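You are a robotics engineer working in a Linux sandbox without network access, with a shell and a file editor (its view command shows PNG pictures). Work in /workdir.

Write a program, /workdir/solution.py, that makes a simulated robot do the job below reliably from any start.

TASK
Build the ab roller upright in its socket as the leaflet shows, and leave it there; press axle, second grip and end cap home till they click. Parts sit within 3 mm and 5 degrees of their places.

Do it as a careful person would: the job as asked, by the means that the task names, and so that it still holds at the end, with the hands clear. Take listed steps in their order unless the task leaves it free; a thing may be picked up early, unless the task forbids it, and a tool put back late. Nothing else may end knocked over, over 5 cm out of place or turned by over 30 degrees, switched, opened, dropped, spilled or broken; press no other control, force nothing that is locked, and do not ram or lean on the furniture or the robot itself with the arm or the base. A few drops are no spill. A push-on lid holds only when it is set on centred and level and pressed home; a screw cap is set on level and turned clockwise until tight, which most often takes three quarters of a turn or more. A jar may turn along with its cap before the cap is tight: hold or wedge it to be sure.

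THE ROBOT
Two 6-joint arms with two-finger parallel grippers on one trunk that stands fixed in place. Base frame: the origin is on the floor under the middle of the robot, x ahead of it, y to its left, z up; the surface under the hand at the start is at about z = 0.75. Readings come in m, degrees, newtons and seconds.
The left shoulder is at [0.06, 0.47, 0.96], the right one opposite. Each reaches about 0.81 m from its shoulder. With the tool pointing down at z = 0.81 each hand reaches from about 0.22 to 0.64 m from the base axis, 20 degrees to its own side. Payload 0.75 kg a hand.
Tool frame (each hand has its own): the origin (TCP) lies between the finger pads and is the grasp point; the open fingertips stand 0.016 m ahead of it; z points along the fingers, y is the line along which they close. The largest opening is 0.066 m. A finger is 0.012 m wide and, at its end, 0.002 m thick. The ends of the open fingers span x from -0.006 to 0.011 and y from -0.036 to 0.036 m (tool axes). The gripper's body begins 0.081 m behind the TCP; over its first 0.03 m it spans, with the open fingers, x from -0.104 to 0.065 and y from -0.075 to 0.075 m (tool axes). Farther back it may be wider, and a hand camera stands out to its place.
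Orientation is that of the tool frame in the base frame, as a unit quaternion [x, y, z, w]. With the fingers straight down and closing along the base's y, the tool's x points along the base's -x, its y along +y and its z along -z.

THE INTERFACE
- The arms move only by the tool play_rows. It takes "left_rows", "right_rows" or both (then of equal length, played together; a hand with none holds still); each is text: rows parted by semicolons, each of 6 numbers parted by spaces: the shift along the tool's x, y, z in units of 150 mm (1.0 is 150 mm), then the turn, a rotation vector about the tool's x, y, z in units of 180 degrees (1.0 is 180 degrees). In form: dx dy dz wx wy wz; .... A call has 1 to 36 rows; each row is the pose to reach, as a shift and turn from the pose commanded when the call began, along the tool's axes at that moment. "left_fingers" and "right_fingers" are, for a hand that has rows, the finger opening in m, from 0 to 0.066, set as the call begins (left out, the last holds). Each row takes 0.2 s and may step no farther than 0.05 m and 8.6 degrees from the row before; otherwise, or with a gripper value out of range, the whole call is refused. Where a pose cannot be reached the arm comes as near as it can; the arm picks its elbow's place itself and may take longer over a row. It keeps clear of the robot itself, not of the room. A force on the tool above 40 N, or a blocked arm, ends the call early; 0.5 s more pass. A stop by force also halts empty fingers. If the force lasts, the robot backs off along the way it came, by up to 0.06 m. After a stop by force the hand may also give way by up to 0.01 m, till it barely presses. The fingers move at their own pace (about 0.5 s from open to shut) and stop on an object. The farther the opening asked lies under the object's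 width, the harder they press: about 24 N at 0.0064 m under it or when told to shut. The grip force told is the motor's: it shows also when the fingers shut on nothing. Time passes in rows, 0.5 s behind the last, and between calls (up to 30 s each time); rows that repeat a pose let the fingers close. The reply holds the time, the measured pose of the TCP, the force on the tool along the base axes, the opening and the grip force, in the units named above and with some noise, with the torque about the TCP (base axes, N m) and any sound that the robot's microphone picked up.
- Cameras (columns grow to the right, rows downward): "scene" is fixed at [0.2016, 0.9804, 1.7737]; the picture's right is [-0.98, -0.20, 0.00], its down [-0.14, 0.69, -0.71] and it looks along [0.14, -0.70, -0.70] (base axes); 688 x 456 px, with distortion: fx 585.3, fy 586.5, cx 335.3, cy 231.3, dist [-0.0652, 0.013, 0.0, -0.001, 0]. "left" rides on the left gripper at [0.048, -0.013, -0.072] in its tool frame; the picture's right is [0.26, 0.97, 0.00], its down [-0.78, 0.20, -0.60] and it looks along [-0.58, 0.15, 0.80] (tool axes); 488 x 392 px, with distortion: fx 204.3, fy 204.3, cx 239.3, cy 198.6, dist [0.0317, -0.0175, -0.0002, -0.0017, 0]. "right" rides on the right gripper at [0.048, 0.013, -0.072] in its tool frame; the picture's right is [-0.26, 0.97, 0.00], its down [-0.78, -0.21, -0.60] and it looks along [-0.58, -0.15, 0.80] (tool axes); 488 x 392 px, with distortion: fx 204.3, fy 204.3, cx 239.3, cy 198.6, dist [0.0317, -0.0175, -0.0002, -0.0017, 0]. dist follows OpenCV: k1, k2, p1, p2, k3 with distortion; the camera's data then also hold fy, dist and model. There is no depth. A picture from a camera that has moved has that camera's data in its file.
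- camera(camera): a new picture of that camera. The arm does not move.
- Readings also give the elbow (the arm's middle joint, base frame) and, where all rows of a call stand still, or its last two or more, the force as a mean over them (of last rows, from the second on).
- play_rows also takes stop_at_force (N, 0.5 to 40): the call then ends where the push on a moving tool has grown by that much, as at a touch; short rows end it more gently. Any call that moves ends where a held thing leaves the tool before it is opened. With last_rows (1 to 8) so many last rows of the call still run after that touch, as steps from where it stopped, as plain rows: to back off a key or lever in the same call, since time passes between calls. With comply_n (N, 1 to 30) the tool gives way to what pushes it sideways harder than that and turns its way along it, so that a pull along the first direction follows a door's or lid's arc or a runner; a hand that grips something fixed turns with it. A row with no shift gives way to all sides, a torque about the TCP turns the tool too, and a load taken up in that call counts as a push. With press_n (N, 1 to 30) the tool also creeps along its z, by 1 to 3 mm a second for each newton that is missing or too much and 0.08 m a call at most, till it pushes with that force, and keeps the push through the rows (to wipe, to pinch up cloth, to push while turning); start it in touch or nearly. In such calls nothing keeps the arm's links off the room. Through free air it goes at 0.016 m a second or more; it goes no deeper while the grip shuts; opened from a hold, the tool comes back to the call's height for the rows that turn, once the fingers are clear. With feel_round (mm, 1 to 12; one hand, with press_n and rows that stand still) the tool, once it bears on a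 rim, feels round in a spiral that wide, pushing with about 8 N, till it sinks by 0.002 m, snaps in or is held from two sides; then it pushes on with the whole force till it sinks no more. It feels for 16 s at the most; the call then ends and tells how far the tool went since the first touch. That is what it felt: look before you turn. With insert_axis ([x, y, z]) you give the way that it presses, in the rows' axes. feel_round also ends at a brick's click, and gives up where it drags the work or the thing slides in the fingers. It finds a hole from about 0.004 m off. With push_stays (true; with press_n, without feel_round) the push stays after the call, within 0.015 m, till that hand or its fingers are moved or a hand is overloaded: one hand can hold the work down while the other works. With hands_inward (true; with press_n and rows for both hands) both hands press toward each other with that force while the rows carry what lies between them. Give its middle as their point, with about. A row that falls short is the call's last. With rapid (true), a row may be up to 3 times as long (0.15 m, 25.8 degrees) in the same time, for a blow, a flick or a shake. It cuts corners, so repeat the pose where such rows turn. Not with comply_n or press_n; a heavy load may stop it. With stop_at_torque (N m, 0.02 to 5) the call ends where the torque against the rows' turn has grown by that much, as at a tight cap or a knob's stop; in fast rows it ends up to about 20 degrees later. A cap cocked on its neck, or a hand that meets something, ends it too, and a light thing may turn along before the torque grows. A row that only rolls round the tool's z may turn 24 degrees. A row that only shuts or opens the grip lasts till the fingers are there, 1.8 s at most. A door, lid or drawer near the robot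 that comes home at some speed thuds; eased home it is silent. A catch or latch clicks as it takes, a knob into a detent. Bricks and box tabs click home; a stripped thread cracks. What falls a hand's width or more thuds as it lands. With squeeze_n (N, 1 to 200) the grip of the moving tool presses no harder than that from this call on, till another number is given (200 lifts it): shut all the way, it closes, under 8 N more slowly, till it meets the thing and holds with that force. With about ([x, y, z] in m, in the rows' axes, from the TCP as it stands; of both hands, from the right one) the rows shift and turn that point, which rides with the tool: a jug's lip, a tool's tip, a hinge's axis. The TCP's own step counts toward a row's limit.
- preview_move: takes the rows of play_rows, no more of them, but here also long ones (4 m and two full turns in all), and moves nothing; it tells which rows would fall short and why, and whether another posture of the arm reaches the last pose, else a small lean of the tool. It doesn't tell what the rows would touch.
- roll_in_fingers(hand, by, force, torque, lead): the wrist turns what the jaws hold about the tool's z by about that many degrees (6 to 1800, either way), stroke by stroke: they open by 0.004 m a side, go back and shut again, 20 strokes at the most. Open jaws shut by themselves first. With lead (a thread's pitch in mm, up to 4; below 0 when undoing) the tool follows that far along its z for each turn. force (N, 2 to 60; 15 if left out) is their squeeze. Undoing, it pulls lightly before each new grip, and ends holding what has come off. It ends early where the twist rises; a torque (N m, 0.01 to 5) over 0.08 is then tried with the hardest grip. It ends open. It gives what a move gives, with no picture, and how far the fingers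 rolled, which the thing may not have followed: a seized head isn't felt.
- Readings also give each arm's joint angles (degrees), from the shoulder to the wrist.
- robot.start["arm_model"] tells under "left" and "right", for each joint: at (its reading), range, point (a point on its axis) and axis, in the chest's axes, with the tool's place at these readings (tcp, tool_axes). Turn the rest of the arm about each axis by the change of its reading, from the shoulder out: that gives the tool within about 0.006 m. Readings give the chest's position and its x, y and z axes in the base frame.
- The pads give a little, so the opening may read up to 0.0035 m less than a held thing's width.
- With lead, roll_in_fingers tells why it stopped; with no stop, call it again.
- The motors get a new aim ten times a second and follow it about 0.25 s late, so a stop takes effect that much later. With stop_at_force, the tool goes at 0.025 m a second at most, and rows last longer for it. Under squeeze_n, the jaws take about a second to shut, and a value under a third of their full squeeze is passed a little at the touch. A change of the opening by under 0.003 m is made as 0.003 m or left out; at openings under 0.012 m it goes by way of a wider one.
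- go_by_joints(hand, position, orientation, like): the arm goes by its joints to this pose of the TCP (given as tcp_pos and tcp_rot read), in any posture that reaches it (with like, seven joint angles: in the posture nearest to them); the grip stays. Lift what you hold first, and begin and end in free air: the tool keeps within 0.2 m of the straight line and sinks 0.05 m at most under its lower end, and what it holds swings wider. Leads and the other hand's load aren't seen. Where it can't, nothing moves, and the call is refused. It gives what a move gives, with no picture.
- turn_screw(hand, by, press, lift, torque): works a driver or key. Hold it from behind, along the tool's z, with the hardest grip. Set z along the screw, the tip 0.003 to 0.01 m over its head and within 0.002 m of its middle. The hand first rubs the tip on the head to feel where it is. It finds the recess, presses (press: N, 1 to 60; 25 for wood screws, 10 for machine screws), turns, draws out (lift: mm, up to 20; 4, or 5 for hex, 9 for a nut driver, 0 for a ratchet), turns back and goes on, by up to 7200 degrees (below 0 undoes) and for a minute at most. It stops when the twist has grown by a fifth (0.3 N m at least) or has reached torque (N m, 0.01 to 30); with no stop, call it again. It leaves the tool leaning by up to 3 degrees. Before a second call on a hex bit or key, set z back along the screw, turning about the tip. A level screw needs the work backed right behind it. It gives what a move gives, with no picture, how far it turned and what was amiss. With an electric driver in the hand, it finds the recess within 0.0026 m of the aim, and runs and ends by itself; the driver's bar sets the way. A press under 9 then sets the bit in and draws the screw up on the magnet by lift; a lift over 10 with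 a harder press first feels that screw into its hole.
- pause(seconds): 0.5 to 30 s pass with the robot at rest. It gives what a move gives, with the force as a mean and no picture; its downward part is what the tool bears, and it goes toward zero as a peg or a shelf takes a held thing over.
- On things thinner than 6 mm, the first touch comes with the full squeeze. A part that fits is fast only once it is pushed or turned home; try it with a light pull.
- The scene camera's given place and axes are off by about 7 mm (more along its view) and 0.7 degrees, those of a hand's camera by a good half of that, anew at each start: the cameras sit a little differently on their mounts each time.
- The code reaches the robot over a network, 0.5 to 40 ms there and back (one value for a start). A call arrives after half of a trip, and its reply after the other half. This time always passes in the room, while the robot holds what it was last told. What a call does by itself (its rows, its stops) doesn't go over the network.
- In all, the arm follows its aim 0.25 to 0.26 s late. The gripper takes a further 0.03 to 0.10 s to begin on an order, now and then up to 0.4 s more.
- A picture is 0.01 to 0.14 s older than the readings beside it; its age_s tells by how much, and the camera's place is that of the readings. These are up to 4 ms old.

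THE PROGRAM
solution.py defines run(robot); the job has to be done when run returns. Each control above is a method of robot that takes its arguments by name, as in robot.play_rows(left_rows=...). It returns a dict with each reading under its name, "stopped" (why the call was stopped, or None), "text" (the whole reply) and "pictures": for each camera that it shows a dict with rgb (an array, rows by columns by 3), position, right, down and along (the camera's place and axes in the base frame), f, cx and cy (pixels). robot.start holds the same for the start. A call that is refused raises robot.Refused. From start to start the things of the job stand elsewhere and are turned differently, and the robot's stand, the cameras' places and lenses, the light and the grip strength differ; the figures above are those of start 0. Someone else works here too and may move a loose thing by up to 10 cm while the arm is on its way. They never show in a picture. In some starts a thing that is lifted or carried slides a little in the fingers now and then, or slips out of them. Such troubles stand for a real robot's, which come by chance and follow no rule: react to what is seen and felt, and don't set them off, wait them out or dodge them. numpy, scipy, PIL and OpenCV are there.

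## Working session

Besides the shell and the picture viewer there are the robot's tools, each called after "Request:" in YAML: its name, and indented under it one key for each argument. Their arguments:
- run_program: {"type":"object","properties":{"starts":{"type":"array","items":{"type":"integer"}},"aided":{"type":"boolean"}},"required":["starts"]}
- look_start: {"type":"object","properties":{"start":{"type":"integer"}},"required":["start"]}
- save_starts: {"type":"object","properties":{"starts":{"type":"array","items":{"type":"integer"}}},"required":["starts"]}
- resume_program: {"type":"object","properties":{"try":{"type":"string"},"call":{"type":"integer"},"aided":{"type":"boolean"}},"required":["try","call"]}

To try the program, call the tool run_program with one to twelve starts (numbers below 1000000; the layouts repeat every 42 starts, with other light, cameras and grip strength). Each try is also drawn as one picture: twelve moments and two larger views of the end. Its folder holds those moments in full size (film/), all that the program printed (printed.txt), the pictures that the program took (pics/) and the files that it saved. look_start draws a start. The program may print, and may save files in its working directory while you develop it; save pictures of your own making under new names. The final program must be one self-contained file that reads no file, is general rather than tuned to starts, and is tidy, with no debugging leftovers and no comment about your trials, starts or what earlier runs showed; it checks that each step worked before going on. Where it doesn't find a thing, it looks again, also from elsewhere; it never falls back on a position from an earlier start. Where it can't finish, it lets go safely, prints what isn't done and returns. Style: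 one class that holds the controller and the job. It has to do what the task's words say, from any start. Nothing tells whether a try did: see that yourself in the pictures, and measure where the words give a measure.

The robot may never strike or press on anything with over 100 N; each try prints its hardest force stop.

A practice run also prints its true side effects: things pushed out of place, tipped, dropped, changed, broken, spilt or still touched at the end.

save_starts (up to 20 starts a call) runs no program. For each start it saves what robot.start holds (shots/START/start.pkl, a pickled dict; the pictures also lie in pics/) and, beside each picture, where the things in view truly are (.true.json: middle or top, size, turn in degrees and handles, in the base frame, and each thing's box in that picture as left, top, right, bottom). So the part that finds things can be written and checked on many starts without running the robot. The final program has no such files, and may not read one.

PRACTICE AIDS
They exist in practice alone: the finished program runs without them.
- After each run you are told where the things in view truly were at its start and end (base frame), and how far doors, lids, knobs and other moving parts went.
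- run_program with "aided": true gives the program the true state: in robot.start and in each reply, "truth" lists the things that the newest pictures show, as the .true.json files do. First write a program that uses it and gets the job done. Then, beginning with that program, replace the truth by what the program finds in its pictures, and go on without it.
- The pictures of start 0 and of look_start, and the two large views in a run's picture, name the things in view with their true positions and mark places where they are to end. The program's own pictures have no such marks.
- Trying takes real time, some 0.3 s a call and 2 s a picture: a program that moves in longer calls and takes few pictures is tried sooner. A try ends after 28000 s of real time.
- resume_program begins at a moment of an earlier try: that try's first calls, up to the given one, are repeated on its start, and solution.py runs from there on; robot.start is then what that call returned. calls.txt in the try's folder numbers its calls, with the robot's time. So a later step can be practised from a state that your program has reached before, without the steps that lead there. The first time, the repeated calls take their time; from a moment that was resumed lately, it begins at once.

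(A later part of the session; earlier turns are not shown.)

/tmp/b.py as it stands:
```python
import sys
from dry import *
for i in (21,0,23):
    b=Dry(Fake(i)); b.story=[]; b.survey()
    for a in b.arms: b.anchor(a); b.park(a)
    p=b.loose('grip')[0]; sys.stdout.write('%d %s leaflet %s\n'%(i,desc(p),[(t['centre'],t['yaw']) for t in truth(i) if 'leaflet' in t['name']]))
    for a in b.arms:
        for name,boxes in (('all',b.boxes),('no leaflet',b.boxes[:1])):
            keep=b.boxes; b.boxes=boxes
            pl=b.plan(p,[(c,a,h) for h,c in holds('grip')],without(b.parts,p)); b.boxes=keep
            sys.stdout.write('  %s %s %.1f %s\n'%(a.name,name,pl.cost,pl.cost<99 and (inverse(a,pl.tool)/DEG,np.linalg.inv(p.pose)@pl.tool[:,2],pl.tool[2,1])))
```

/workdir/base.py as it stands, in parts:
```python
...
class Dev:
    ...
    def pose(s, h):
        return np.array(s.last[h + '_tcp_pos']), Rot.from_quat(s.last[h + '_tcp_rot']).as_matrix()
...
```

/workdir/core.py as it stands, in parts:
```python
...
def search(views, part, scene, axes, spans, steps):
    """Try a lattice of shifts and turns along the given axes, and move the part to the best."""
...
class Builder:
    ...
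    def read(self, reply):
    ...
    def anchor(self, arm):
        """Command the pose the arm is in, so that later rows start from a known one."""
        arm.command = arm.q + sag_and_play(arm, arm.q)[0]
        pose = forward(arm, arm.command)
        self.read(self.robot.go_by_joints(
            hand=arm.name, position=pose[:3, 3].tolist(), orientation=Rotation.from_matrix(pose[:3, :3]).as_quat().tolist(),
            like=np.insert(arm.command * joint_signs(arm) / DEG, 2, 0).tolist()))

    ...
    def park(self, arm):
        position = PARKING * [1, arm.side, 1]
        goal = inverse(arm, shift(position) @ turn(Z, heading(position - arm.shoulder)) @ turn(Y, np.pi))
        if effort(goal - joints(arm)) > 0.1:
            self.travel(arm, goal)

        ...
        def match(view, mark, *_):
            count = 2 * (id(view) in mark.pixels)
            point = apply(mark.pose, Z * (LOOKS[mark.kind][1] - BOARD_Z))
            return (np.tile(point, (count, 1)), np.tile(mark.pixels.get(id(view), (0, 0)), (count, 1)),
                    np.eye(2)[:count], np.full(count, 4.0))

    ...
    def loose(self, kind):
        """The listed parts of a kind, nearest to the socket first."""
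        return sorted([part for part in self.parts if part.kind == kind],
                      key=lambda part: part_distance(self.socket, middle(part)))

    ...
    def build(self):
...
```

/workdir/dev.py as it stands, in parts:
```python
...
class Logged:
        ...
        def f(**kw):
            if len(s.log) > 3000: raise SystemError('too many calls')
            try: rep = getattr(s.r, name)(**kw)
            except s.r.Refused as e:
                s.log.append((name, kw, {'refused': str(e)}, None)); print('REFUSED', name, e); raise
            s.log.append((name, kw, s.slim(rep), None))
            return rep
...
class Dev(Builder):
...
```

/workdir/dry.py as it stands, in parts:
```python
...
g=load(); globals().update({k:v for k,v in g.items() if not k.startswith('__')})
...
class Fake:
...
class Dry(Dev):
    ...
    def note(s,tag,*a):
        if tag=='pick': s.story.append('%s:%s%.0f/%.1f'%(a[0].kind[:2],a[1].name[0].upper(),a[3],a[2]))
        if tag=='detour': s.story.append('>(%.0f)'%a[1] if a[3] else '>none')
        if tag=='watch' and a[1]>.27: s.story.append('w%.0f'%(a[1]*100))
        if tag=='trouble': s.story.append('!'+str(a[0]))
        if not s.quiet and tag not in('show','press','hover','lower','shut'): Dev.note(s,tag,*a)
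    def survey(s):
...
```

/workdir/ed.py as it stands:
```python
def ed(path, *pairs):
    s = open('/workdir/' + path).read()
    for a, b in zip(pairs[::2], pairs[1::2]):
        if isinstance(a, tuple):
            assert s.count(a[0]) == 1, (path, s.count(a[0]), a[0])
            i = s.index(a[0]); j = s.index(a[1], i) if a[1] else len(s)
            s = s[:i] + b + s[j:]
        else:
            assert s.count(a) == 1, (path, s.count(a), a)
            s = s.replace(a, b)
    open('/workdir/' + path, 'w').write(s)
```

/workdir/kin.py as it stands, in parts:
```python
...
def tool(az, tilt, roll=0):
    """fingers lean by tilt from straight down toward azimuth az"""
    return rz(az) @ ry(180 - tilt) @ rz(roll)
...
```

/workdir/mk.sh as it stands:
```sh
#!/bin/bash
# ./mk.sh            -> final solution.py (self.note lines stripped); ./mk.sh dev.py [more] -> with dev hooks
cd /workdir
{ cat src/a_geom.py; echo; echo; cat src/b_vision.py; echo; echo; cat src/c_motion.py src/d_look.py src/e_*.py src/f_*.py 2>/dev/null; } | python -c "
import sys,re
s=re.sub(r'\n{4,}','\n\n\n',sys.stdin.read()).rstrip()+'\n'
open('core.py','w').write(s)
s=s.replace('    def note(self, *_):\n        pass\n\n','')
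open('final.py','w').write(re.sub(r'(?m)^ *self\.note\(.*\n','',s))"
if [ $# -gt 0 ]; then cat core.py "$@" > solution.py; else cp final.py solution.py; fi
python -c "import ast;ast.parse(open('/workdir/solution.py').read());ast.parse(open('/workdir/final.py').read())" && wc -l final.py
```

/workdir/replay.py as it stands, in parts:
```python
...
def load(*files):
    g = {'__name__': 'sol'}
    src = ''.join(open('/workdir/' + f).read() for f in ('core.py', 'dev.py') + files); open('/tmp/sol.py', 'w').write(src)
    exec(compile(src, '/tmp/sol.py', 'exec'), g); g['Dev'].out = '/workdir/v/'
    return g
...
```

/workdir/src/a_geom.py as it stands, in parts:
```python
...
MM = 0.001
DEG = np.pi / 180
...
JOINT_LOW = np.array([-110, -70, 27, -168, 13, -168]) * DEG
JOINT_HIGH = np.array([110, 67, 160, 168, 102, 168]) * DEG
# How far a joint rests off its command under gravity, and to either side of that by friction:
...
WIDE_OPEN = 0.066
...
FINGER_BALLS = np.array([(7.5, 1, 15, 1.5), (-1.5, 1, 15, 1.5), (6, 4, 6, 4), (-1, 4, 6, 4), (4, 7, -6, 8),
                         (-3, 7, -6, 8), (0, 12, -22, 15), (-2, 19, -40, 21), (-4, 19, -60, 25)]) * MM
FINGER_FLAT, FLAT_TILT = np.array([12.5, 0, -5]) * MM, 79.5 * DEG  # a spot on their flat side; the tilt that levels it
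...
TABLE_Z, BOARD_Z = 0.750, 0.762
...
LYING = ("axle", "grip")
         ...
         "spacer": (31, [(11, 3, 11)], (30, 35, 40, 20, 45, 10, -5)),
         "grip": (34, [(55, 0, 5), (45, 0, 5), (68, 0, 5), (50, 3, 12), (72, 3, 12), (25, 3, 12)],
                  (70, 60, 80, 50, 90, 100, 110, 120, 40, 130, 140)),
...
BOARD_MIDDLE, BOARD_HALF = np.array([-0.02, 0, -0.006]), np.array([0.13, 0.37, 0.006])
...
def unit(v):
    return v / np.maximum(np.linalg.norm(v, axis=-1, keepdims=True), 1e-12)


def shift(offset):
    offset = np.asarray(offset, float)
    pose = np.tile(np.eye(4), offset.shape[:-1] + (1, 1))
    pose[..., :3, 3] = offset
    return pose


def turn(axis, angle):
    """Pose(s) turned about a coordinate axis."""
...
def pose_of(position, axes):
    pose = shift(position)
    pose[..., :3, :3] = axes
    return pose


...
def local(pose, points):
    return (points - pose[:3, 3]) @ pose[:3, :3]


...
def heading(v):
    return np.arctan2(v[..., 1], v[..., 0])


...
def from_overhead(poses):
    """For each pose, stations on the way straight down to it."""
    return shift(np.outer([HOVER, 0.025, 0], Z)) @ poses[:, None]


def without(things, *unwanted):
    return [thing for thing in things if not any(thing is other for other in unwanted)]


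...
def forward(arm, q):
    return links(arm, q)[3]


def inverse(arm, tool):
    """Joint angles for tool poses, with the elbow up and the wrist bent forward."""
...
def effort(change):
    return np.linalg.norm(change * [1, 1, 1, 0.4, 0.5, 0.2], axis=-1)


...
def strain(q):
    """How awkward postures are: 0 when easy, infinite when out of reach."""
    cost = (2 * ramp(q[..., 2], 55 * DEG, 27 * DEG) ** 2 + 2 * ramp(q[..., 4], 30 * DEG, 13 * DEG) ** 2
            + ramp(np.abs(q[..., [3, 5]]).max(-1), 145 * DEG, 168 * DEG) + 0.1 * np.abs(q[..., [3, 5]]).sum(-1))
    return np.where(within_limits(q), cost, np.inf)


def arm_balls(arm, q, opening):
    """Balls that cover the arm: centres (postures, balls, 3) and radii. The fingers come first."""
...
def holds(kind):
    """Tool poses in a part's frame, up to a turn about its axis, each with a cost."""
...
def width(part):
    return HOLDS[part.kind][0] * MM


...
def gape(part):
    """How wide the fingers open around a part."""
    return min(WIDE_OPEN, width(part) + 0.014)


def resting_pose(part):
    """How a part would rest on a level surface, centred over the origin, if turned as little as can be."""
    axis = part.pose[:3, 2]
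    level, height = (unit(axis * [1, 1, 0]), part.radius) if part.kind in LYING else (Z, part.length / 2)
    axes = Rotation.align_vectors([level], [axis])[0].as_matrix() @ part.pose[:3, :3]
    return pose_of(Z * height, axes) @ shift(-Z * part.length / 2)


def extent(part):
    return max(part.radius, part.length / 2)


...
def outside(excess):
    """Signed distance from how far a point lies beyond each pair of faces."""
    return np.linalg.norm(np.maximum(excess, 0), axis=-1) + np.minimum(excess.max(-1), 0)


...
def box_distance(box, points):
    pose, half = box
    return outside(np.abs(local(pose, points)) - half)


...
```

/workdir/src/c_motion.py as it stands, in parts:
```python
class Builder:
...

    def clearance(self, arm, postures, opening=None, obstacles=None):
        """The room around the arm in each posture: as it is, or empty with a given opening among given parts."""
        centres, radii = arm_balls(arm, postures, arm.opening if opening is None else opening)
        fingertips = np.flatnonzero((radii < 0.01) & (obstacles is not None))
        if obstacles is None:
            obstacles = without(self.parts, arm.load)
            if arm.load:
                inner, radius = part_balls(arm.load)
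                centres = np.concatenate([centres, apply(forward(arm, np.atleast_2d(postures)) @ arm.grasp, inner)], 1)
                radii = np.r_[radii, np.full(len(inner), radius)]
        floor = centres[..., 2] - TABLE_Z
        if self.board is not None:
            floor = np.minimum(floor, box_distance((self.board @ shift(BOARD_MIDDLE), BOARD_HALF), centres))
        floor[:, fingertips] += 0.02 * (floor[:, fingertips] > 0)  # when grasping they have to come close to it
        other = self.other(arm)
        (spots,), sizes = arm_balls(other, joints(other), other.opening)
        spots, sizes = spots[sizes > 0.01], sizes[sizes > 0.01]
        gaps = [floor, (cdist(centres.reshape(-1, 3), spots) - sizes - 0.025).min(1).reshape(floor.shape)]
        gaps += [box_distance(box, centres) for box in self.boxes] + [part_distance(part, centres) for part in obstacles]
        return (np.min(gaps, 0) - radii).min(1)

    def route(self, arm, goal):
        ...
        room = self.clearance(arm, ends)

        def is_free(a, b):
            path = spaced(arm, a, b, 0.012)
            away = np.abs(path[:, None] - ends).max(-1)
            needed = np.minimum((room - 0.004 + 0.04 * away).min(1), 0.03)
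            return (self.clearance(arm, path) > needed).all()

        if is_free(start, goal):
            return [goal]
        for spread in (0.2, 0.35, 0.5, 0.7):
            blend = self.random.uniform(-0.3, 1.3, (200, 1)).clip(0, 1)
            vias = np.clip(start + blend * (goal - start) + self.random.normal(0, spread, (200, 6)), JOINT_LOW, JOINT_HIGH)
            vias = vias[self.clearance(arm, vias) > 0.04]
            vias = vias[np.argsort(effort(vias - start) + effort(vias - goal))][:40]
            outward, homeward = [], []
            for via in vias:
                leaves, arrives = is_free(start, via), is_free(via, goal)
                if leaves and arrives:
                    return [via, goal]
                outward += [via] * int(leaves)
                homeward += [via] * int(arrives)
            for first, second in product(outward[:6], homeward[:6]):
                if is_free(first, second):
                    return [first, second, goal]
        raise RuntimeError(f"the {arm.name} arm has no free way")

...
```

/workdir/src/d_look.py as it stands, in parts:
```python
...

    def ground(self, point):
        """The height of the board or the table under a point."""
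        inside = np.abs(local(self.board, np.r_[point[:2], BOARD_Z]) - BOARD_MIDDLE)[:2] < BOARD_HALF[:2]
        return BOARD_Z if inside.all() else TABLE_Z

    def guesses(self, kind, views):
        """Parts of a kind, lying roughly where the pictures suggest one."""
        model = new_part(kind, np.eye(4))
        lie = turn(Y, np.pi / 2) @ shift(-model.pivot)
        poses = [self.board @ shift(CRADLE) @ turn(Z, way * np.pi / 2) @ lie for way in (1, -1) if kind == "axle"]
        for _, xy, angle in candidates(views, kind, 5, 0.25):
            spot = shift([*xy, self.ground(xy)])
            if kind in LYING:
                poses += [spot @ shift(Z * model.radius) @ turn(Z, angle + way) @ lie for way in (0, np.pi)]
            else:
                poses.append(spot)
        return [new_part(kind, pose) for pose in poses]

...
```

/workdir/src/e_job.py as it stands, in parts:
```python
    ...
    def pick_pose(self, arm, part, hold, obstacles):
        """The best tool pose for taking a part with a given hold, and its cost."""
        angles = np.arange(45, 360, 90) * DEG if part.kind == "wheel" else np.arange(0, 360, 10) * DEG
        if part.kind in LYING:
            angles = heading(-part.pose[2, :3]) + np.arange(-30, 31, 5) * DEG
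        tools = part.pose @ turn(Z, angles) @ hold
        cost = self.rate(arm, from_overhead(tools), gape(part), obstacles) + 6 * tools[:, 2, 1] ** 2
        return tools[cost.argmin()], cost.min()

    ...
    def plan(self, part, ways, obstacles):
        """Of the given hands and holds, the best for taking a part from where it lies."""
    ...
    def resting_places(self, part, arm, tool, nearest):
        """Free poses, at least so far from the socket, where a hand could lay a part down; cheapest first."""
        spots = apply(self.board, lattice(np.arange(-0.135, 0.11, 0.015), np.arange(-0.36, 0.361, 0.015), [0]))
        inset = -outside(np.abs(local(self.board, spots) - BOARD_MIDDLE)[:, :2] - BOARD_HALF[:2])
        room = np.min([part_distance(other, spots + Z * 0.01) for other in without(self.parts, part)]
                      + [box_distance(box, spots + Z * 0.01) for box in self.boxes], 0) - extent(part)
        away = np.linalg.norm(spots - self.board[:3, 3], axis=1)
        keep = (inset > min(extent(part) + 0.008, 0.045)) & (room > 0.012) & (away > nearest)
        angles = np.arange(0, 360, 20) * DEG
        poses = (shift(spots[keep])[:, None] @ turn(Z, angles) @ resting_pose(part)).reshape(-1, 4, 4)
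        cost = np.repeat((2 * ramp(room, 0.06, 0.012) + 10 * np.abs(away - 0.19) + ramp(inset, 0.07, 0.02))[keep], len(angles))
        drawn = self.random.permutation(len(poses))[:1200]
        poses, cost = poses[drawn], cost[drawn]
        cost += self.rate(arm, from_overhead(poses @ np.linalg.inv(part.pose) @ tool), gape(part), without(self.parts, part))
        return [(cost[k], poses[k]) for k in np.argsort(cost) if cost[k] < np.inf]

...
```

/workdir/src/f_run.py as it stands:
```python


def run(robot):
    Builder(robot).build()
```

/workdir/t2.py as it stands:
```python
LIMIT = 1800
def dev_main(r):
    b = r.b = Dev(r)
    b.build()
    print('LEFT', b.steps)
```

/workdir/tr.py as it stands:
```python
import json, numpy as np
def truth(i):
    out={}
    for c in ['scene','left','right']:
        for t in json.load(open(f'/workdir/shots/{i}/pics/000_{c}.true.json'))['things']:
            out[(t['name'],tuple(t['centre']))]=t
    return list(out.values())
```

```bash
cd /workdir && python - < /tmp/b.py; python - <<'E'
from tr import truth
import numpy as np
for i in range(40):
    T={t['name']:t for t in truth(i)}; g=T['bare roller grip']; c=np.array(g['centre'][:2])
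    d=min(np.hypot(*(c-[.06,s*.47])) for s in (1,-1))
    if d>.62: print(i,g['centre'],g['yaw'],g['tilt'],round(d,3))
E
```

```text
21 grip [661. -58. 766.] ax [-40.  50.   0.] leaflet []
  left all inf False
  left no leaflet inf False
  right all inf False
  right no leaflet inf False
0 grip [576. -92. 775.] ax [ 64.9 -20.3 -14. ] leaflet []
  left all inf False
  left no leaflet inf False
  right all 1.6 (array([38.08, 59.69, 48.9 , -9.32, 51.88, 69.28]), array([ 0.22, -0.84,  0.5 ,  0.  ]), np.float64(0.25113101334181026))
  right no leaflet 1.6 (array([38.08, 59.69, 48.9 , -9.32, 51.88, 69.28]), array([ 0.22, -0.84,  0.5 ,  0.  ]), np.float64(0.25113101334181026))
23 grip [497. 141. 766.] ax [-27.  63.   0.] leaflet [([0.638, 0.092, 0.883], -70.0)]
  left all 4.0 (array([-43.75,  39.21,  92.44,  35.72,  35.1 ,  -5.74]), array([-0.42, -0.89, -0.17,  0.  ]), np.float64(0.42261826174069933))
  left no leaflet 0.1 (array([-32.96,  41.7 ,  86.61, -17.18,  35.42,  42.66]), array([ 0.  , -0.94, -0.34,  0.  ]), np.float64(-1.0311772733413756e-16))
  right all inf False
  right no leaflet inf False
0 [0.576, -0.092, 0.775] 69.0 104 0.64
1 [0.552, 0.044, 0.778] -133.0 90 0.651
2 [0.536, 0.002, 0.778] 49.0 90 0.668
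3 [0.583, 0.098, 0.766] 167.0 90 0.642
10 [0.544, -0.013, 0.776] -81.0 79 0.666
11 [0.603, -0.047, 0.766] 178.0 90 0.688
12 [0.555, -0.02, 0.773] 119.0 99 0.669
15 [0.57, -0.049, 0.766] 24.0 90 0.661
17 [0.597, -0.146, 0.766] 17.0 90 0.627
18 [0.575, -0.109, 0.775] -65.0 80 0.629
20 [0.55, 0.041, 0.778] -93.0 90 0.651
21 [0.661, -0.058, 0.766] -140.0 90 0.729
22 [0.545, 0.037, 0.779] -87.0 91 0.65
24 [0.517, 0.044, 0.778] 19.0 90 0.625
25 [0.548, 0.053, 0.778] -107.0 90 0.642
26 [0.566, -0.043, 0.766] -16.0 90 0.662
31 [0.622, 0.017, 0.767] -131.0 90 0.722
34 [0.505, 0.0, 0.776] 88.0 105 0.647
35 [0.608, 0.081, 0.774] -123.0 81 0.672
```

```bash
cd /workdir && python - <<'E'
from ed import ed
ed('src/a_geom.py','(50, 3, 12), (72, 3, 12), (25, 3, 12)]','(50, 3, 11), (72, 3, 13), (25, 3, 13), (50, 3, 15)]',
('def resting_pose(part)','def extent'),'''def resting_pose(part, tool):
    """How a held part would rest on a level surface, centred over the origin. A long one has the tool above it."""
    axis = part.pose[:3, 2]
    level, height = (unit(axis * [1, 1, 0] + 1e-6 * X), part.radius) if part.kind in LYING else (Z, part.length / 2)
    axes = Rotation.align_vectors([level], [axis])[0].as_matrix() @ part.pose[:3, :3]
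    roll = heading(-axes[2]) - heading(tool[:3, 2] @ part.pose[:3, :3]) if part.kind in LYING else 0
    return pose_of(Z * height, axes) @ turn(Z, roll) @ shift(-Z * part.length / 2)


''')
ed('src/e_job.py','np.arange(-30, 31, 5) * DEG','np.arange(-45, 46, 5) * DEG','resting_pose(part)','resting_pose(part, tool)')
ed('src/c_motion.py','floor[:, fingertips] += 0.02 * (floor[:, fingertips] > 0)  # when','floor[:, fingertips] = 0.011 + 4 * floor[:, fingertips]  # when',
'''        raise RuntimeError(f"the {arm.name} arm has no free way")''','''        self.note("noway", arm, room, start / DEG, goal / DEG, forward(arm, ends)[:, :3, 3])
        raise RuntimeError(f"the {arm.name} arm has no free way")''')
ed('dry.py',"        if tag=='trouble'","        if tag=='noway': s.story.append(' '.join(map(fmt,a)).replace('\\n',''))\n        if tag=='trouble'")
E
./mk.sh dev.py t2.py; export OMP_NUM_THREADS=1 OPENBLAS_NUM_THREADS=1; (timeout 560 python dry.py $(seq 0 19) > /tmp/d1.txt 2>&1 & timeout 560 python dry.py $(seq 20 39) > /tmp/d2.txt 2>&1; wait); cat /tmp/d1.txt /tmp/d2.txt | grep -E 'LEFT|FAIL|!|none|/[3-9]\.|/[0-9][0-9]' | cut -c1-400
```

```text
1523 final.py
0 ok 589s cpu14 ax:R70/0.4 gu:L35/0.7 >(inf) sp:L35/0.6 wh:R40/0.6 sp:L35/1.2 wh:L40/0.5 gu:R35/0.6 gr:R80/4.5 ca:R35/0.8
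1 ok 695s cpu19 ax:L70/0.4 gu:L35/0.6 >(inf) ca:R30/0.2 >(inf) gr:L60/3.4 >(inf) sp:L35/0.9 wh:L40/0.6 sp:L30/0.2 wh:R45/1.9 gu:R45/2.6 gr:L70/0.5 ca:L40/1.0 left [0.11 0.02] [ 22.83 -29.09 119.34  -0.    89.75   0.  ] [-58.59  56.57  49.07  -2.74  34.41   4.1 ] [[ 0.25  0.55  1.05] [ 0.42 -0.13  0.84]] !the left arm has no free way ca:L40/1.0
2 ok 637s cpu16 ax:R70/0.5 gu:L35/0.7 >(7) gr:R80/3.1 >(inf) sp:L35/1.5 wh:L40/0.6 sp:L30/0.4 wh:R45/1.4 gu:L35/0.4 gr:R70/0.4 ca:L30/0.4
7 ok 582s cpu13 ax:L70/0.4 gu:R35/0.4 wh:L40/0.7 sp:L35/1.2 wh:R40/0.4 gu:L40/0.9 gr:R70/0.6 right [0.04 0.11] [ 83.71  35.58  66.71 -72.38  74.44  97.68] [-22.83 -29.09 119.34   0.    89.75  -0.  ] [[ 0.3   0.06  1.04] [ 0.25 -0.55  1.05]] !the right arm has no free way ca:R40/1.2
10 ok 632s cpu17 ax:R70/0.4 gu:R35/0.6 >(inf) gr:L70/3.0 >(inf) sp:L30/0.2 wh:R40/0.6 sp:R30/0.6 wh:L40/0.5 gu:L35/0.4 gr:L70/0.4 ca:R30/0.3
12 ok 629s cpu15 ax:R80/0.5 gu:R35/0.7 >(7) gr:L100/4.2 >(6) gu:L35/0.1 wh:L50/2.6 sp:R30/3.6 wh:R35/1.2 gu:R35/0.4 gr:L80/0.6 ca:R30/0.4
15 ok 570s cpu12 ax:R70/0.5 gu:L35/0.4 wh:L40/0.7 sp:R40/3.6 wh:R40/0.6 gu:R35/0.4 gr:R70/2.1 ca:R30/0.4
19 ok 681s cpu18 ax:R70/0.5 gu:L35/0.5 >(7) gr:L100/3.0 >(inf) sp:L35/1.2 wh:R40/0.6 sp:R30/0.4 wh:L40/0.7 gu:L35/0.4 gr:L70/0.4 ca:R30/0.4
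21 LEFT 214s cpu7 ax:R70/0.4 gu:L35/0.4 >none !the grip cannot be got at >none !the grip cannot be got at
23 ok 648s cpu17 ax:R60/2.8 gu:R35/0.5 >(inf) gr:L80/3.8 >(inf) sp:L35/1.1 wh:L40/1.2 sp:L30/0.5 wh:R40/0.4 gu:L40/0.9 gr:R80/0.8 ca:R40/1.3
24 ok 611s cpu17 ax:L70/0.4 gu:L35/0.6 >(inf) sp:L30/0.3 wh:L40/0.8 sp:L30/0.4 wh:R40/1.0 gu:L35/0.4 gr:R50/3.8 ca:L30/0.1
27 ok 640s cpu17 ax:L70/1.0 gu:L35/0.9 >(inf) sp:L30/2.3 wh:L40/0.9 sp:L30/0.2 wh:R40/0.5 gu:L40/0.9 gr:R70/3.3 ca:L30/1.2
29 ok 551s cpu10 ax:R70/0.5 gu:L45/3.0 wh:L45/2.2 sp:L45/2.6 wh:R40/0.6 gu:R35/0.7 gr:R60/0.7 ca:R30/0.4
35 ok 555s cpu10 ax:R70/0.4 gu:R35/0.5 wh:L45/1.5 sp:R35/0.9 wh:R40/0.5 gu:L40/4.6 gr:L60/1.3 ca:R30/0.3
36 ok 618s cpu12 ax:R60/1.6 gu:R35/0.8 >(inf) sp:L30/0.1 wh:R40/0.5 sp:R30/0.5 wh:R40/0.8 gu:R30/1.5 gr:R70/0.5 ca:R10/3.2
39 ok 676s cpu17 ax:L70/1.5 gu:R35/0.5 >(5) gr:L110/0.7 wh:L40/1.3 sp:L30/0.5 wh:R40/0.5 gu:L40/0.9 gr:R70/0.5 right [0.04 0.11] [ 86.25  35.2   67.38 -72.9   71.13  96.92] [-22.83 -29.09 119.34   0.    89.75  -0.  ] [[ 0.28  0.08  1.04] [ 0.25 -0.55  1.05]] !the right arm has no free way ca:R40/1.3
```

```bash
cd /workdir && python - <<'E'
from ed import ed
ed('src/c_motion.py',('        if is_free(start, goal):','        self.note("noway"'),'''        def extend(ways, via):
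            """Lead one of the known ways on to a posture, if that can be done."""
            for way in ways[:1] + sorted(ways[1:], key=lambda way: effort(way[-1] - via))[:3]:
                if is_free(way[-1], via):
                    ways.append(way + [via])
                    return True
            return False

        if is_free(start, goal):
            return [goal]
        outward, homeward = [[start]], [[goal]]
        for spread in np.linspace(0.2, 1, 9):
            blend = self.random.uniform(-0.4, 1.4, (200, 1)).clip(0, 1)
            vias = np.clip(start + blend * (goal - start) + self.random.normal(0, spread, (200, 6)), JOINT_LOW, JOINT_HIGH)
            vias = vias[self.clearance(arm, vias) > 0.04]
            if arm.load:  # it stays over the table, in case it slips
                vias = vias[self.inset(forward(arm, vias)[:, :3, 3]) > 0.06 - 0.12 * spread]
            for via in vias[np.argsort(effort(vias - start) + effort(vias - goal))][:40]:
                if extend(outward, via) & extend(homeward, via):
                    return outward[-1][1:] + homeward[-1][-2::-1]
''',
'''    def clearance(self''','''    def inset(self, points):
        """How far inside the board's edge points lie, seen from above."""
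        return -outside(np.abs(local(self.board, points) - BOARD_MIDDLE)[..., :2] - BOARD_HALF[:2])

    def clearance(self''')
ed('src/e_job.py','inset = -outside(np.abs(local(self.board, spots) - BOARD_MIDDLE)[:, :2] - BOARD_HALF[:2])','inset = self.inset(spots)')
ed('src/d_look.py',('    def ground(self','    def guesses'),'','shift([*xy, self.ground(xy)])','shift([*xy, BOARD_Z if self.inset(np.r_[xy, BOARD_Z]) > 0 else TABLE_Z])')
E
./mk.sh dev.py t2.py; sed -i 's/(21,0,23)/(21,)/' /tmp/b.py; python - < /tmp/b.py; timeout 300 python dry.py 1 7 39 25 | cut -c1-250
```

```text
1525 final.py
21 grip [661. -58. 766.] ax [-40.  50.   0.] leaflet []
  left all inf False
  left no leaflet inf False
  right all inf False
  right no leaflet inf False
1 ok 671s cpu15 ax:L70/0.4 gu:L35/0.6 >(inf) ca:R30/0.2 >(inf) gr:L60/3.4 >(inf) sp:L35/0.9 wh:L40/0.6 sp:L30/0.2 wh:R45/1.9 gu:R45/2.6 gr:L70/0.5 ca:L40/1.0
7 ok 567s cpu9 ax:L70/0.4 gu:R35/0.4 wh:L40/0.7 sp:L35/1.2 wh:R40/0.4 gu:L40/0.9 gr:R70/0.6 ca:R40/1.2
39 ok 639s cpu14 ax:L70/1.5 gu:R35/0.5 >(5) gr:L110/0.7 wh:L40/1.3 sp:L30/0.5 wh:R40/0.5 gu:L40/0.9 gr:R70/0.5 ca:R40/1.3
25 ok 606s cpu13 ax:R70/0.5 gu:L35/0.6 >(inf) gr:L70/2.0 wh:L40/0.7 sp:L40/2.0 wh:R45/1.3 gu:L35/0.4 gr:L70/1.3 ca:L30/0.2
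```

```bash
cd /workdir && python - <<'E'
import sys
from dry import *
P=lambda *a: sys.stdout.write(' '.join(map(str,a))+'\n')
b=Dry(Fake(21)); b.story=[]; b.survey()
for a in b.arms: b.anchor(a); b.park(a)
p=b.loose('grip')[0]; a=b.arms[1]
for h,z in ((50,15),(50,17),(72,17)):
  for t in (90,100):
    hold=shift(Z*h*MM)@turn(Y,np.pi-t*DEG)@shift([-3*MM,0,-z*MM])
    for ang in (-45,-40,-35,35,40,45):
        T=p.pose@turn(Z,heading(-p.pose[2,:3])+ang*DEG)@hold; q=inverse(a,from_overhead(T[None])[0])
        c,r=arm_balls(a,q[-1],gape(p))
        if q[0,2]>.3: P(h,z,t,ang,q[-1]/DEG,strain(q),((c[0,:,2]-r-.75)[:18]*1000).reshape(2,9).min(0).round(1))
E
```

```text
50 15 90 -45 [  33.41   65.9    45.68   11.49   24.04 -105.18] [0.38 0.49 0.67] [-3.2 -3.2 -1.4 -1.4  0.9  0.9  1.7  3.5 13.6]
50 15 90 -40 [  33.57   69.3    36.14    7.22   34.95 -100.87] [1.1  1.04  inf] [-1.6 -1.6  0.9  0.9  4.2  4.2  6.2  9.5 20.8]
50 15 100 -45 [  29.8    68.59   40.52   33.55   32.17 -126.84] [0.72 0.74  inf] [-3.7 -2.6 -1.9 -1.   0.6  1.4  1.7  3.5 13.7]
50 15 100 -40 [  30.03   73.11   28.79   24.5    42.59 -116.49] [inf inf inf] [-2.2 -1.   0.4  1.3  3.8  4.7  6.2  9.5 20.9]
50 17 90 -45 [  33.4    65.3    46.63   11.67   23.7  -105.39] [0.35 0.47 0.66] [-1.8 -1.8 -0.  -0.   2.3  2.3  3.1  4.9 15. ]
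50 17 90 -40 [  33.55   68.59   37.3     7.32   34.51 -100.99] [1.   0.94  inf] [-0.  -0.   2.4  2.4  5.7  5.7  7.7 11.  22.3]
50 17 100 -45 [  29.74   67.95   41.56   33.96   31.87 -127.34] [0.66 0.68  inf] [-2.3 -1.2 -0.5  0.4  2.   2.8  3.1  4.9 15.1]
50 17 100 -40 [  29.97   72.23   30.29   24.82   42.05 -116.94] [1.79  inf  inf] [-0.7  0.5  1.9  2.8  5.3  6.2  7.7 11.  22.4]
72 17 90 -45 [  35.58   64.68   47.92    8.12   22.69 -100.63] [0.31 0.48 0.69] [-1.8 -1.8 -0.  -0.   2.3  2.3  3.1  4.9 15. ]
72 17 90 -40 [ 35.69  67.77  38.97   5.03  33.44 -97.51] [0.85 0.79  inf] [-0.  -0.   2.4  2.4  5.7  5.7  7.7 11.  22.3]
72 17 90 -35 [ 35.79  74.54  22.95   3.27  47.63 -95.65] [inf inf inf] [ 1.8  1.8  5.   5.   9.1  9.1 12.3 17.  29.4]
72 17 100 -45 [  31.88   66.77   43.99   33.05   29.71 -125.42] [0.52 0.53 0.59] [-2.3 -1.2 -0.5  0.4  2.   2.8  3.1  4.9 15.1]
72 17 100 -40 [  32.07   70.47   33.87   24.04   39.55 -115.26] [1.37  inf  inf] [-0.7  0.5  1.9  2.8  5.3  6.2  7.7 11.  22.4]
```

```bash
cd /workdir && python - <<'E'
import pickle
s=pickle.load(open('shots/21/start.pkl','rb'))['arm_model']['right']
J=s['joints'] if 'joints' in s else s
print([j['range'] for j in J])
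from ed import ed
ed('src/a_geom.py','np.array([110, 67, 160','np.array([110, 70, 160','(50, 3, 15)]','(55, 3, 16)]')
E
./mk.sh dev.py t2.py; timeout 300 python dry.py 21 31 | cut -c1-250
```

```text
1525 final.py
21 LEFT 214s cpu6 ax:R70/0.4 gu:L35/0.4 >none !the grip cannot be got at >none !the grip cannot be got at
31 ok 660s cpu16 ax:R70/1.3 gu:R40/0.9 >(inf) gr:L50/1.4 >(inf) sp:R30/0.4 wh:L40/0.6 sp:R40/1.3 wh:R40/0.6 gu:L40/0.7 gr:L70/0.9 ca:L30/0.8
Traceback (most recent call last):
  File "<stdin>", line 4, in <module>
TypeError: string indices must be integers, not 'str'
```

```bash
cd /workdir && python - <<'E'
import pickle,re
s=pickle.load(open('shots/21/start.pkl','rb'))['arm_model']['right']
print(re.findall(r"'range': \[[^]]*\]",str(s)))
from ed import ed
ed('src/a_geom.py','np.array([110, 67, 160','np.array([110, 70, 160','(50, 3, 15)]','(55, 3, 16)]')
E
./mk.sh dev.py t2.py; timeout 300 python dry.py 21 31 | cut -c1-250
```

```text
["'range': [[-175.0, 175.0]"]
1525 final.py
21 LEFT 214s cpu7 ax:R70/0.4 gu:L35/0.4 >none !the grip cannot be got at >none !the grip cannot be got at
31 ok 660s cpu16 ax:R70/1.3 gu:R40/0.9 >(inf) gr:L50/1.4 >(inf) sp:R30/0.4 wh:L40/0.6 sp:R40/1.3 wh:R40/0.6 gu:L40/0.7 gr:L70/0.9 ca:L30/0.8
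```

```bash
cd /workdir && python - <<'E'
import pickle,re
print(pickle.load(open('shots/21/start.pkl','rb'))['arm_model']['right']['range'])
E
python - < /tmp/b.py
```

```text
[[-175.0, 175.0], [-104.0, 70.0], [0.0, 0.0], [2.0, 178.0], [-175.0, 175.0], [-105.0, 126.0], [-175.0, 175.0]]
21 grip [661. -58. 766.] ax [-40.  50.   0.] leaflet []
  left all inf False
  left no leaflet inf False
  right all inf False
  right no leaflet inf False
```

```bash
cd /workdir && sed -i 's/np.array(\[110, 70, 160/np.array([110, 68.5, 160/' src/a_geom.py && ./mk.sh dev.py t2.py && grep -n '"grip": (34' -A1 src/a_geom.py; grep -n 'np.arange(-45' src/e_job.py; python - <<'E'
import sys
from dry import *
P=lambda *a: sys.stdout.write(' '.join(map(str,a))+'\n')
b=Dry(Fake(21)); b.story=[]; b.survey()
for a in b.arms: b.anchor(a); b.park(a)
p=b.loose('grip')[0]; a=b.arms[1]
hold=shift(Z*55*MM)@turn(Y,np.pi/2)@shift([-3*MM,0,-16*MM])
T=p.pose@turn(Z,heading(-p.pose[2,:3])-45*DEG)@hold; q=inverse(a,from_overhead(T[None])[0])
P(q/DEG,b.clearance(a,q,gape(p),[]),b.clearance(a,q,gape(p),without(b.parts,p)))
c,r=arm_balls(a,q,gape(p)); P((c[-1,:,2]-r-.75)*1000)
for x in b.boxes[:2]: P((box_distance(x,c)-r).min(1))
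E
```

```text
1525 final.py
82:         "grip": (34, [(55, 0, 5), (45, 0, 5), (68, 0, 5), (50, 3, 11), (72, 3, 13), (25, 3, 13), (55, 3, 16)],
83-                  (70, 60, 80, 50, 90, 100, 110, 120, 40, 130, 140)),
18:            angles = heading(-part.pose[2, :3]) + np.arange(-45, 46, 5) * DEG
[[  33.9    59.11   47.24    8.89   29.11 -102.1 ]
 [  33.9    62.57   47.28    9.99   25.66 -103.35]
 [  33.9    65.43   46.5    10.82   23.6  -104.25]] [ 0.04  0.02 -0.01] [ 0.04  0.02 -0.01]
[ -2.47  -2.47  -0.73  -0.73   1.64   1.64   2.41   4.19  14.33  32.88  32.88  38.87  38.87  45.48  45.48  53.33  65.    75.15 104.21  83.58  55.3   25.01  84.31 116.66  84.75  74.75  59.3  129.78
 155.   180.22 205.45 230.67 167.07 182.97 198.87 214.77 230.67]
[0.09 0.09 0.08]
[0.08 0.07 0.06]
```

```bash
cd /workdir && python - <<'E'
from ed import ed
ed('src/a_geom.py','(0, 12, -22, 15), (-2, 19, -40, 21)','(0, 11, -22, 14), (-2, 17, -40, 20)',
'return min(WIDE_OPEN, width(part) + 0.014)','return min(WIDE_OPEN, width(part) + (0.011 if part.kind == "grip" else 0.014))')
ed('src/e_job.py','np.arange(-45, 46, 5) * DEG','np.arange(-45, 46, 3) * DEG')
E
./mk.sh dev.py t2.py; timeout 300 python dry.py 21 31 | cut -c1-250;  python - <<'E'
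import sys
from dry import *
P=lambda *a: sys.stdout.write(' '.join(map(str,a))+'\n')
b=Dry(Fake(21)); b.story=[]; b.survey()
for a in b.arms: b.anchor(a); b.park(a)
p=b.loose('grip')[0]; a=b.arms[1]; p0=p.pose
for d in (-6,-3,0,3,6,10):
    p.pose=shift(np.array([.82,.57,0])*d*MM+Z*.5*MM)@p0
    P(d,b.plan(p,[(c,a,h) for h,c in holds('grip')],without(b.parts,p)).cost)
E
```

```text
1525 final.py
21 ok 591s cpu12 ax:R70/0.4 gu:L35/0.4 >none wh:R40/0.6 sp:L40/2.3 wh:L40/0.4 gu:R40/0.8 >(8) gr:R90/7.5 gr:R70/0.4 ca:L40/1.0
31 ok 653s cpu16 ax:R70/1.3 gu:R40/0.9 >(inf) gr:L50/1.4 >(inf) sp:L30/0.5 wh:L40/0.6 sp:L30/0.4 wh:R40/0.6 gu:L40/0.7 gr:L70/0.7 ca:L30/0.7
-6 6.296611358703954
-3 6.473956905264247
0 7.300756303199524
3 6.908492583426115
6 7.887245275044478
10 inf
```

```bash
cd /workdir && cat > t2.py <<'E'
LIMIT = 2700
def dev_main(r):
    b = r.b = Dev(r)
    b.build()
E
cat > t4.py <<'E'
LIMIT = 2700
class D4(Dev):
    def press(s, arm, pose, axis, most=36):
        Dev.press(s, arm, pose, axis, 3 if arm.load else most)
def dev_main(r):
    b = r.b = D4(r)
    b.build()
E
cat > sm.py <<'E'
"""python sm.py runs/019* : short summary of dev runs, with disturbances seen in the truth"""
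import sys,pickle,re,os,numpy as np
for run in sys.argv[1:]:
    if not os.path.exists(run+'/dev.txt'): print(run,'no dev.txt'); continue
    L=open(run+'/dev.txt').read().split('\n'); out=[]; last=None
    for l in L:
        m=re.search(r'#(\d+) (\w+) (.*)',l)
        if not m:
            if re.match(r'Traceback|\w*Error|WATCH|real|The roller|Not done|REFUSED',l): out.append('|'+l[:150])
            continue
        n,tag,r=m.groups()
        if tag=='pick': w=r.split(']')[2].split(); out.append('#%s %s:%s%s/%.1f'%(n,r[:2],w[0][0].upper(),w[2],float(w[1])))
        if tag=='detour': out.append('>'+r[:2]+('-none' if r.endswith('None') else ''))
        if tag=='trouble': out.append('\n   !!#%s %s\n  '%(n,r[:120]))
        if tag=='push': out.append('PUSH')
        if tag=='press': last='%sN%s'%(r.split()[0],'*' if r.endswith('True') else '')
        if tag=='measure':
            s=np.array(r.split('slid [')[1].split(']')[0].split(),float); ag=np.array(r.split('[')[-1].split(']')[0].split(),float)
            if np.abs(s).max()>3.5: out.append('slid#%s%s'%(n,s.round().astype(int).tolist()))
            if ag[:2].max()<.6 or ag[2:].max()<.55: out.append('low#%s%s'%(n,ag.tolist()))
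        if tag=='seated':
            out.append((last+' ' if last else '')+'=%.1f(%.2f)'%(float(r.split('[')[1].split(']')[0].split()[2]),float(r.split(']')[1].split()[0]))); last=None
    print(run[5:],' '.join(out))
E
./mk.sh dev.py t4.py; python sm.py runs/018*16
```

```text
1525 final.py
018_start16 #75 ax:R70/2.4 low#99[0.35, 0.25, 0.43, 0.59] 21N =0.8(0.75) #134 gu:R35/0.8 =0.1(0.78) >gr #181 gr:L100/1.5 >sp #202 sp:L30/0.3 #221 wh:L35/0.5 =-0.1(0.90) #278 sp:L30/0.4 =-0.1(0.84) #313 wh:R35/0.5 =0.1(0.90) #354 gu:L35/0.5 =-0.2(0.69) #392 gr:L100/0.9 27N =1.5(0.93) #441 ca:R30/0.4 low#460[0.53, 0.54, 0.97, 0.91] 21N =1.8(0.87) |real 1057 cpu 52
```

Request:
run_program:
  starts: [21,23,1,4,12,8]
  aided: true

```text
start 21: the program ran to its end; ended at 1024 s after 403 calls; force stops 1, the hardest at 40 N; side effects: none; picture: runs/019_start21/film.png
truly, at the start (base frame, m): hand guard middle [0.516, 0.102, 0.768], turned 4.0 degrees; roller wheel middle [0.444, 0.369, 0.776], turned -129.0 degrees; wheel spacer middle [0.412, 0.111, 0.77], turned -60.0 degrees; roller wheel middle [0.488, -0.247, 0.776], turned 101.0 degrees; hand guard middle [0.442, -0.093, 0.768], turned -118.0 degrees; roller axle middle [0.356, 0.02, 0.78], turned -172.0 degrees; bare roller grip middle [0.661, -0.058, 0.766], turned -140.0 degrees; grip end cap middle [0.359, -0.174, 0.769], turned 113.0 degrees; capped roller grip middle [0.466, 0.031, 0.812], turned -82.0 degrees; ab roller board middle [0.446, 0.028, 0.773], turned -82.0 degrees
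truly, at the end (base frame, m): hand guard middle [0.515, 0.102, 0.768], turned 4.0 degrees; roller wheel middle [0.444, 0.369, 0.776], turned -129.0 degrees; wheel spacer middle [0.412, 0.111, 0.77], turned -60.0 degrees; roller wheel middle [0.487, -0.247, 0.776], turned 101.0 degrees; hand guard middle [0.442, -0.093, 0.768], turned -118.0 degrees; roller axle middle [0.354, 0.022, 0.78], turned -171.0 degrees; bare roller grip middle [0.661, -0.058, 0.766], turned -140.0 degrees; grip end cap middle [0.359, -0.174, 0.769], turned 113.0 degrees

start 23: the program ran to its end; ended at 693 s after 289 calls; force stops 0; side effects: none; picture: runs/019_start23/film.png
truly, at the start (base frame, m): hand guard middle [0.357, 0.21, 0.768], turned -80.0 degrees; roller wheel middle [0.268, 0.375, 0.776], turned -27.0 degrees; wheel spacer middle [0.303, 0.151, 0.77], turned -66.0 degrees; roller wheel middle [0.365, -0.252, 0.776], turned -32.0 degrees; hand guard middle [0.3, 0.014, 0.768], turned -104.0 degrees; roller axle middle [0.217, 0.083, 0.78], turned -170.0 degrees; bare roller grip middle [0.497, 0.141, 0.766], turned -153.0 degrees; grip end cap middle [0.239, -0.07, 0.769], turned -55.0 degrees; capped roller grip middle [0.327, 0.098, 0.812], turned -80.0 degrees; ab roller board middle [0.307, 0.094, 0.773], turned -80.0 degrees; ab roller leaflet middle [0.638, 0.092, 0.883], turned -70.0 degrees
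truly, at the end (base frame, m): hand guard middle [0.357, 0.21, 0.768], turned -80.0 degrees; roller wheel middle [0.268, 0.375, 0.776], turned -27.0 degrees; wheel spacer middle [0.303, 0.151, 0.77], turned -66.0 degrees; roller wheel middle [0.365, -0.252, 0.776], turned -32.0 degrees; hand guard middle [0.3, 0.014, 0.768], turned -104.0 degrees; roller axle middle [0.217, 0.083, 0.78], turned -170.0 degrees; bare roller grip middle [0.497, 0.141, 0.766], turned -153.0 degrees; grip end cap middle [0.239, -0.07, 0.769], turned -55.0 degrees

start 1: the program ran to its end; ended at 1244 s after 575 calls; force stops 0; side effects: none; picture: runs/019_start1/film.png
truly, at the start (base frame, m): hand guard middle [0.512, 0.165, 0.768], turned 92.0 degrees; roller wheel middle [0.512, 0.343, 0.776], turned -104.0 degrees; wheel spacer middle [0.414, 0.054, 0.77], turned -5.0 degrees; roller wheel middle [0.544, -0.248, 0.776], turned 173.0 degrees; hand guard middle [0.441, -0.03, 0.768], turned -89.0 degrees; roller axle middle [0.353, 0.079, 0.78], turned -179.0 degrees; bare roller grip middle [0.552, 0.044, 0.778], turned -133.0 degrees; grip end cap middle [0.491, -0.11, 0.769], turned 89.0 degrees; capped roller grip middle [0.464, 0.076, 0.812], turned -89.0 degrees; ab roller board middle [0.444, 0.075, 0.773], turned -89.0 degrees
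truly, at the end (base frame, m): hand guard middle [0.465, 0.075, 0.868], turned -172.0 degrees; roller wheel middle [0.464, 0.075, 0.888], turned 160.0 degrees; wheel spacer middle [0.465, 0.076, 0.91], turned -77.0 degrees; roller wheel middle [0.464, 0.075, 0.932], turned 141.0 degrees; hand guard middle [0.465, 0.075, 0.952], turned -155.0 degrees; bare roller grip middle [0.464, 0.075, 1.008], turned -59.0 degrees; grip end cap middle [0.464, 0.075, 1.053], turned 47.0 degrees

start 4: the program ran to its end; ended at 1233 s after 563 calls; force stops 0; side effects: none; picture: runs/019_start4/film.png
truly, at the start (base frame, m): hand guard middle [0.518, 0.031, 0.768], turned -24.0 degrees; roller wheel middle [0.494, 0.188, 0.776], turned -93.0 degrees; wheel spacer middle [0.446, -0.031, 0.77], turned 4.0 degrees; roller wheel middle [0.446, -0.443, 0.776], turned -44.0 degrees; hand guard middle [0.414, -0.208, 0.768], turned -104.0 degrees; roller axle middle [0.331, -0.065, 0.78], turned 171.0 degrees; bare roller grip middle [0.577, -0.208, 0.766], turned 143.0 degrees; grip end cap middle [0.3, -0.233, 0.769], turned -71.0 degrees; capped roller grip middle [0.439, -0.087, 0.812], turned -99.0 degrees; ab roller board middle [0.42, -0.084, 0.773], turned -99.0 degrees
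truly, at the end (base frame, m): hand guard middle [0.439, -0.088, 0.952], turned 43.0 degrees; roller wheel middle [0.439, -0.087, 0.888], turned -56.0 degrees; wheel spacer middle [0.44, -0.087, 0.91], turned 112.0 degrees; roller wheel middle [0.439, -0.088, 0.932], turned 32.0 degrees; hand guard middle [0.439, -0.088, 0.868], turned 149.0 degrees; bare roller grip middle [0.439, -0.087, 1.008], turned -108.0 degrees; grip end cap middle [0.439, -0.087, 1.053], turned 180.0 degrees

start 12: the program ran to its end; ended at 1202 s after 575 calls; force stops 0; side effects: none; picture: runs/019_start12/film.png
truly, at the start (base frame, m): hand guard middle [0.461, -0.041, 0.768], turned -101.0 degrees; roller wheel middle [0.452, 0.156, 0.776], turned -107.0 degrees; wheel spacer middle [0.374, -0.007, 0.77], turned -176.0 degrees; roller wheel middle [0.329, -0.488, 0.776], turned -51.0 degrees; hand guard middle [0.378, -0.213, 0.768], turned 62.0 degrees; roller axle middle [0.285, -0.109, 0.78], turned 169.0 degrees; bare roller grip middle [0.555, -0.02, 0.773], turned 119.0 degrees; grip end cap middle [0.315, -0.289, 0.769], turned -91.0 degrees; capped roller grip middle [0.393, -0.135, 0.812], turned -101.0 degrees; ab roller board middle [0.373, -0.131, 0.773], turned -101.0 degrees; ab roller leaflet middle [0.659, -0.306, 0.883], turned -96.0 degrees
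truly, at the end (base frame, m): hand guard middle [0.393, -0.134, 0.952], turned -71.0 degrees; roller wheel middle [0.393, -0.134, 0.888], turned -63.0 degrees; wheel spacer middle [0.393, -0.134, 0.91], turned -96.0 degrees; roller wheel middle [0.393, -0.134, 0.932], turned 45.0 degrees; hand guard middle [0.393, -0.134, 0.868], turned -23.0 degrees; bare roller grip middle [0.393, -0.134, 1.008], turned -136.0 degrees; grip end cap middle [0.393, -0.134, 1.053], turned 173.0 degrees

start 8: the program ran to its end; ended at 1488 s after 679 calls; force stops 0; side effects: none; picture: runs/019_start8/film.png
truly, at the start (base frame, m): hand guard middle [0.496, 0.118, 0.768], turned -92.0 degrees; roller wheel middle [0.423, 0.327, 0.776], turned 116.0 degrees; wheel spacer middle [0.379, -0.023, 0.77], turned -140.0 degrees; roller wheel middle [0.436, -0.325, 0.776], turned 26.0 degrees; hand guard middle [0.415, -0.09, 0.768], turned -92.0 degrees; roller axle middle [0.332, 0.023, 0.78], turned 178.0 degrees; bare roller grip middle [0.531, -0.113, 0.778], turned -170.0 degrees; grip end cap middle [0.37, -0.153, 0.769], turned 150.0 degrees; capped roller grip middle [0.443, 0.014, 0.812], turned -92.0 degrees; ab roller board middle [0.423, 0.015, 0.773], turned -92.0 degrees; ab roller leaflet middle [0.727, -0.107, 0.883], turned -106.0 degrees
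truly, at the end (base frame, m): hand guard middle [0.443, 0.014, 0.952], turned -49.0 degrees; roller wheel middle [0.443, 0.015, 0.888], turned 21.0 degrees; wheel spacer middle [0.443, 0.014, 0.91], turned 143.0 degrees; roller wheel middle [0.443, 0.014, 0.932], turned -40.0 degrees; hand guard middle [0.443, 0.014, 0.868], turned -140.0 degrees; bare roller grip middle [0.443, 0.014, 1.008], turned 89.0 degrees; grip end cap middle [0.443, 0.014, 1.053], turned 31.0 degrees
```

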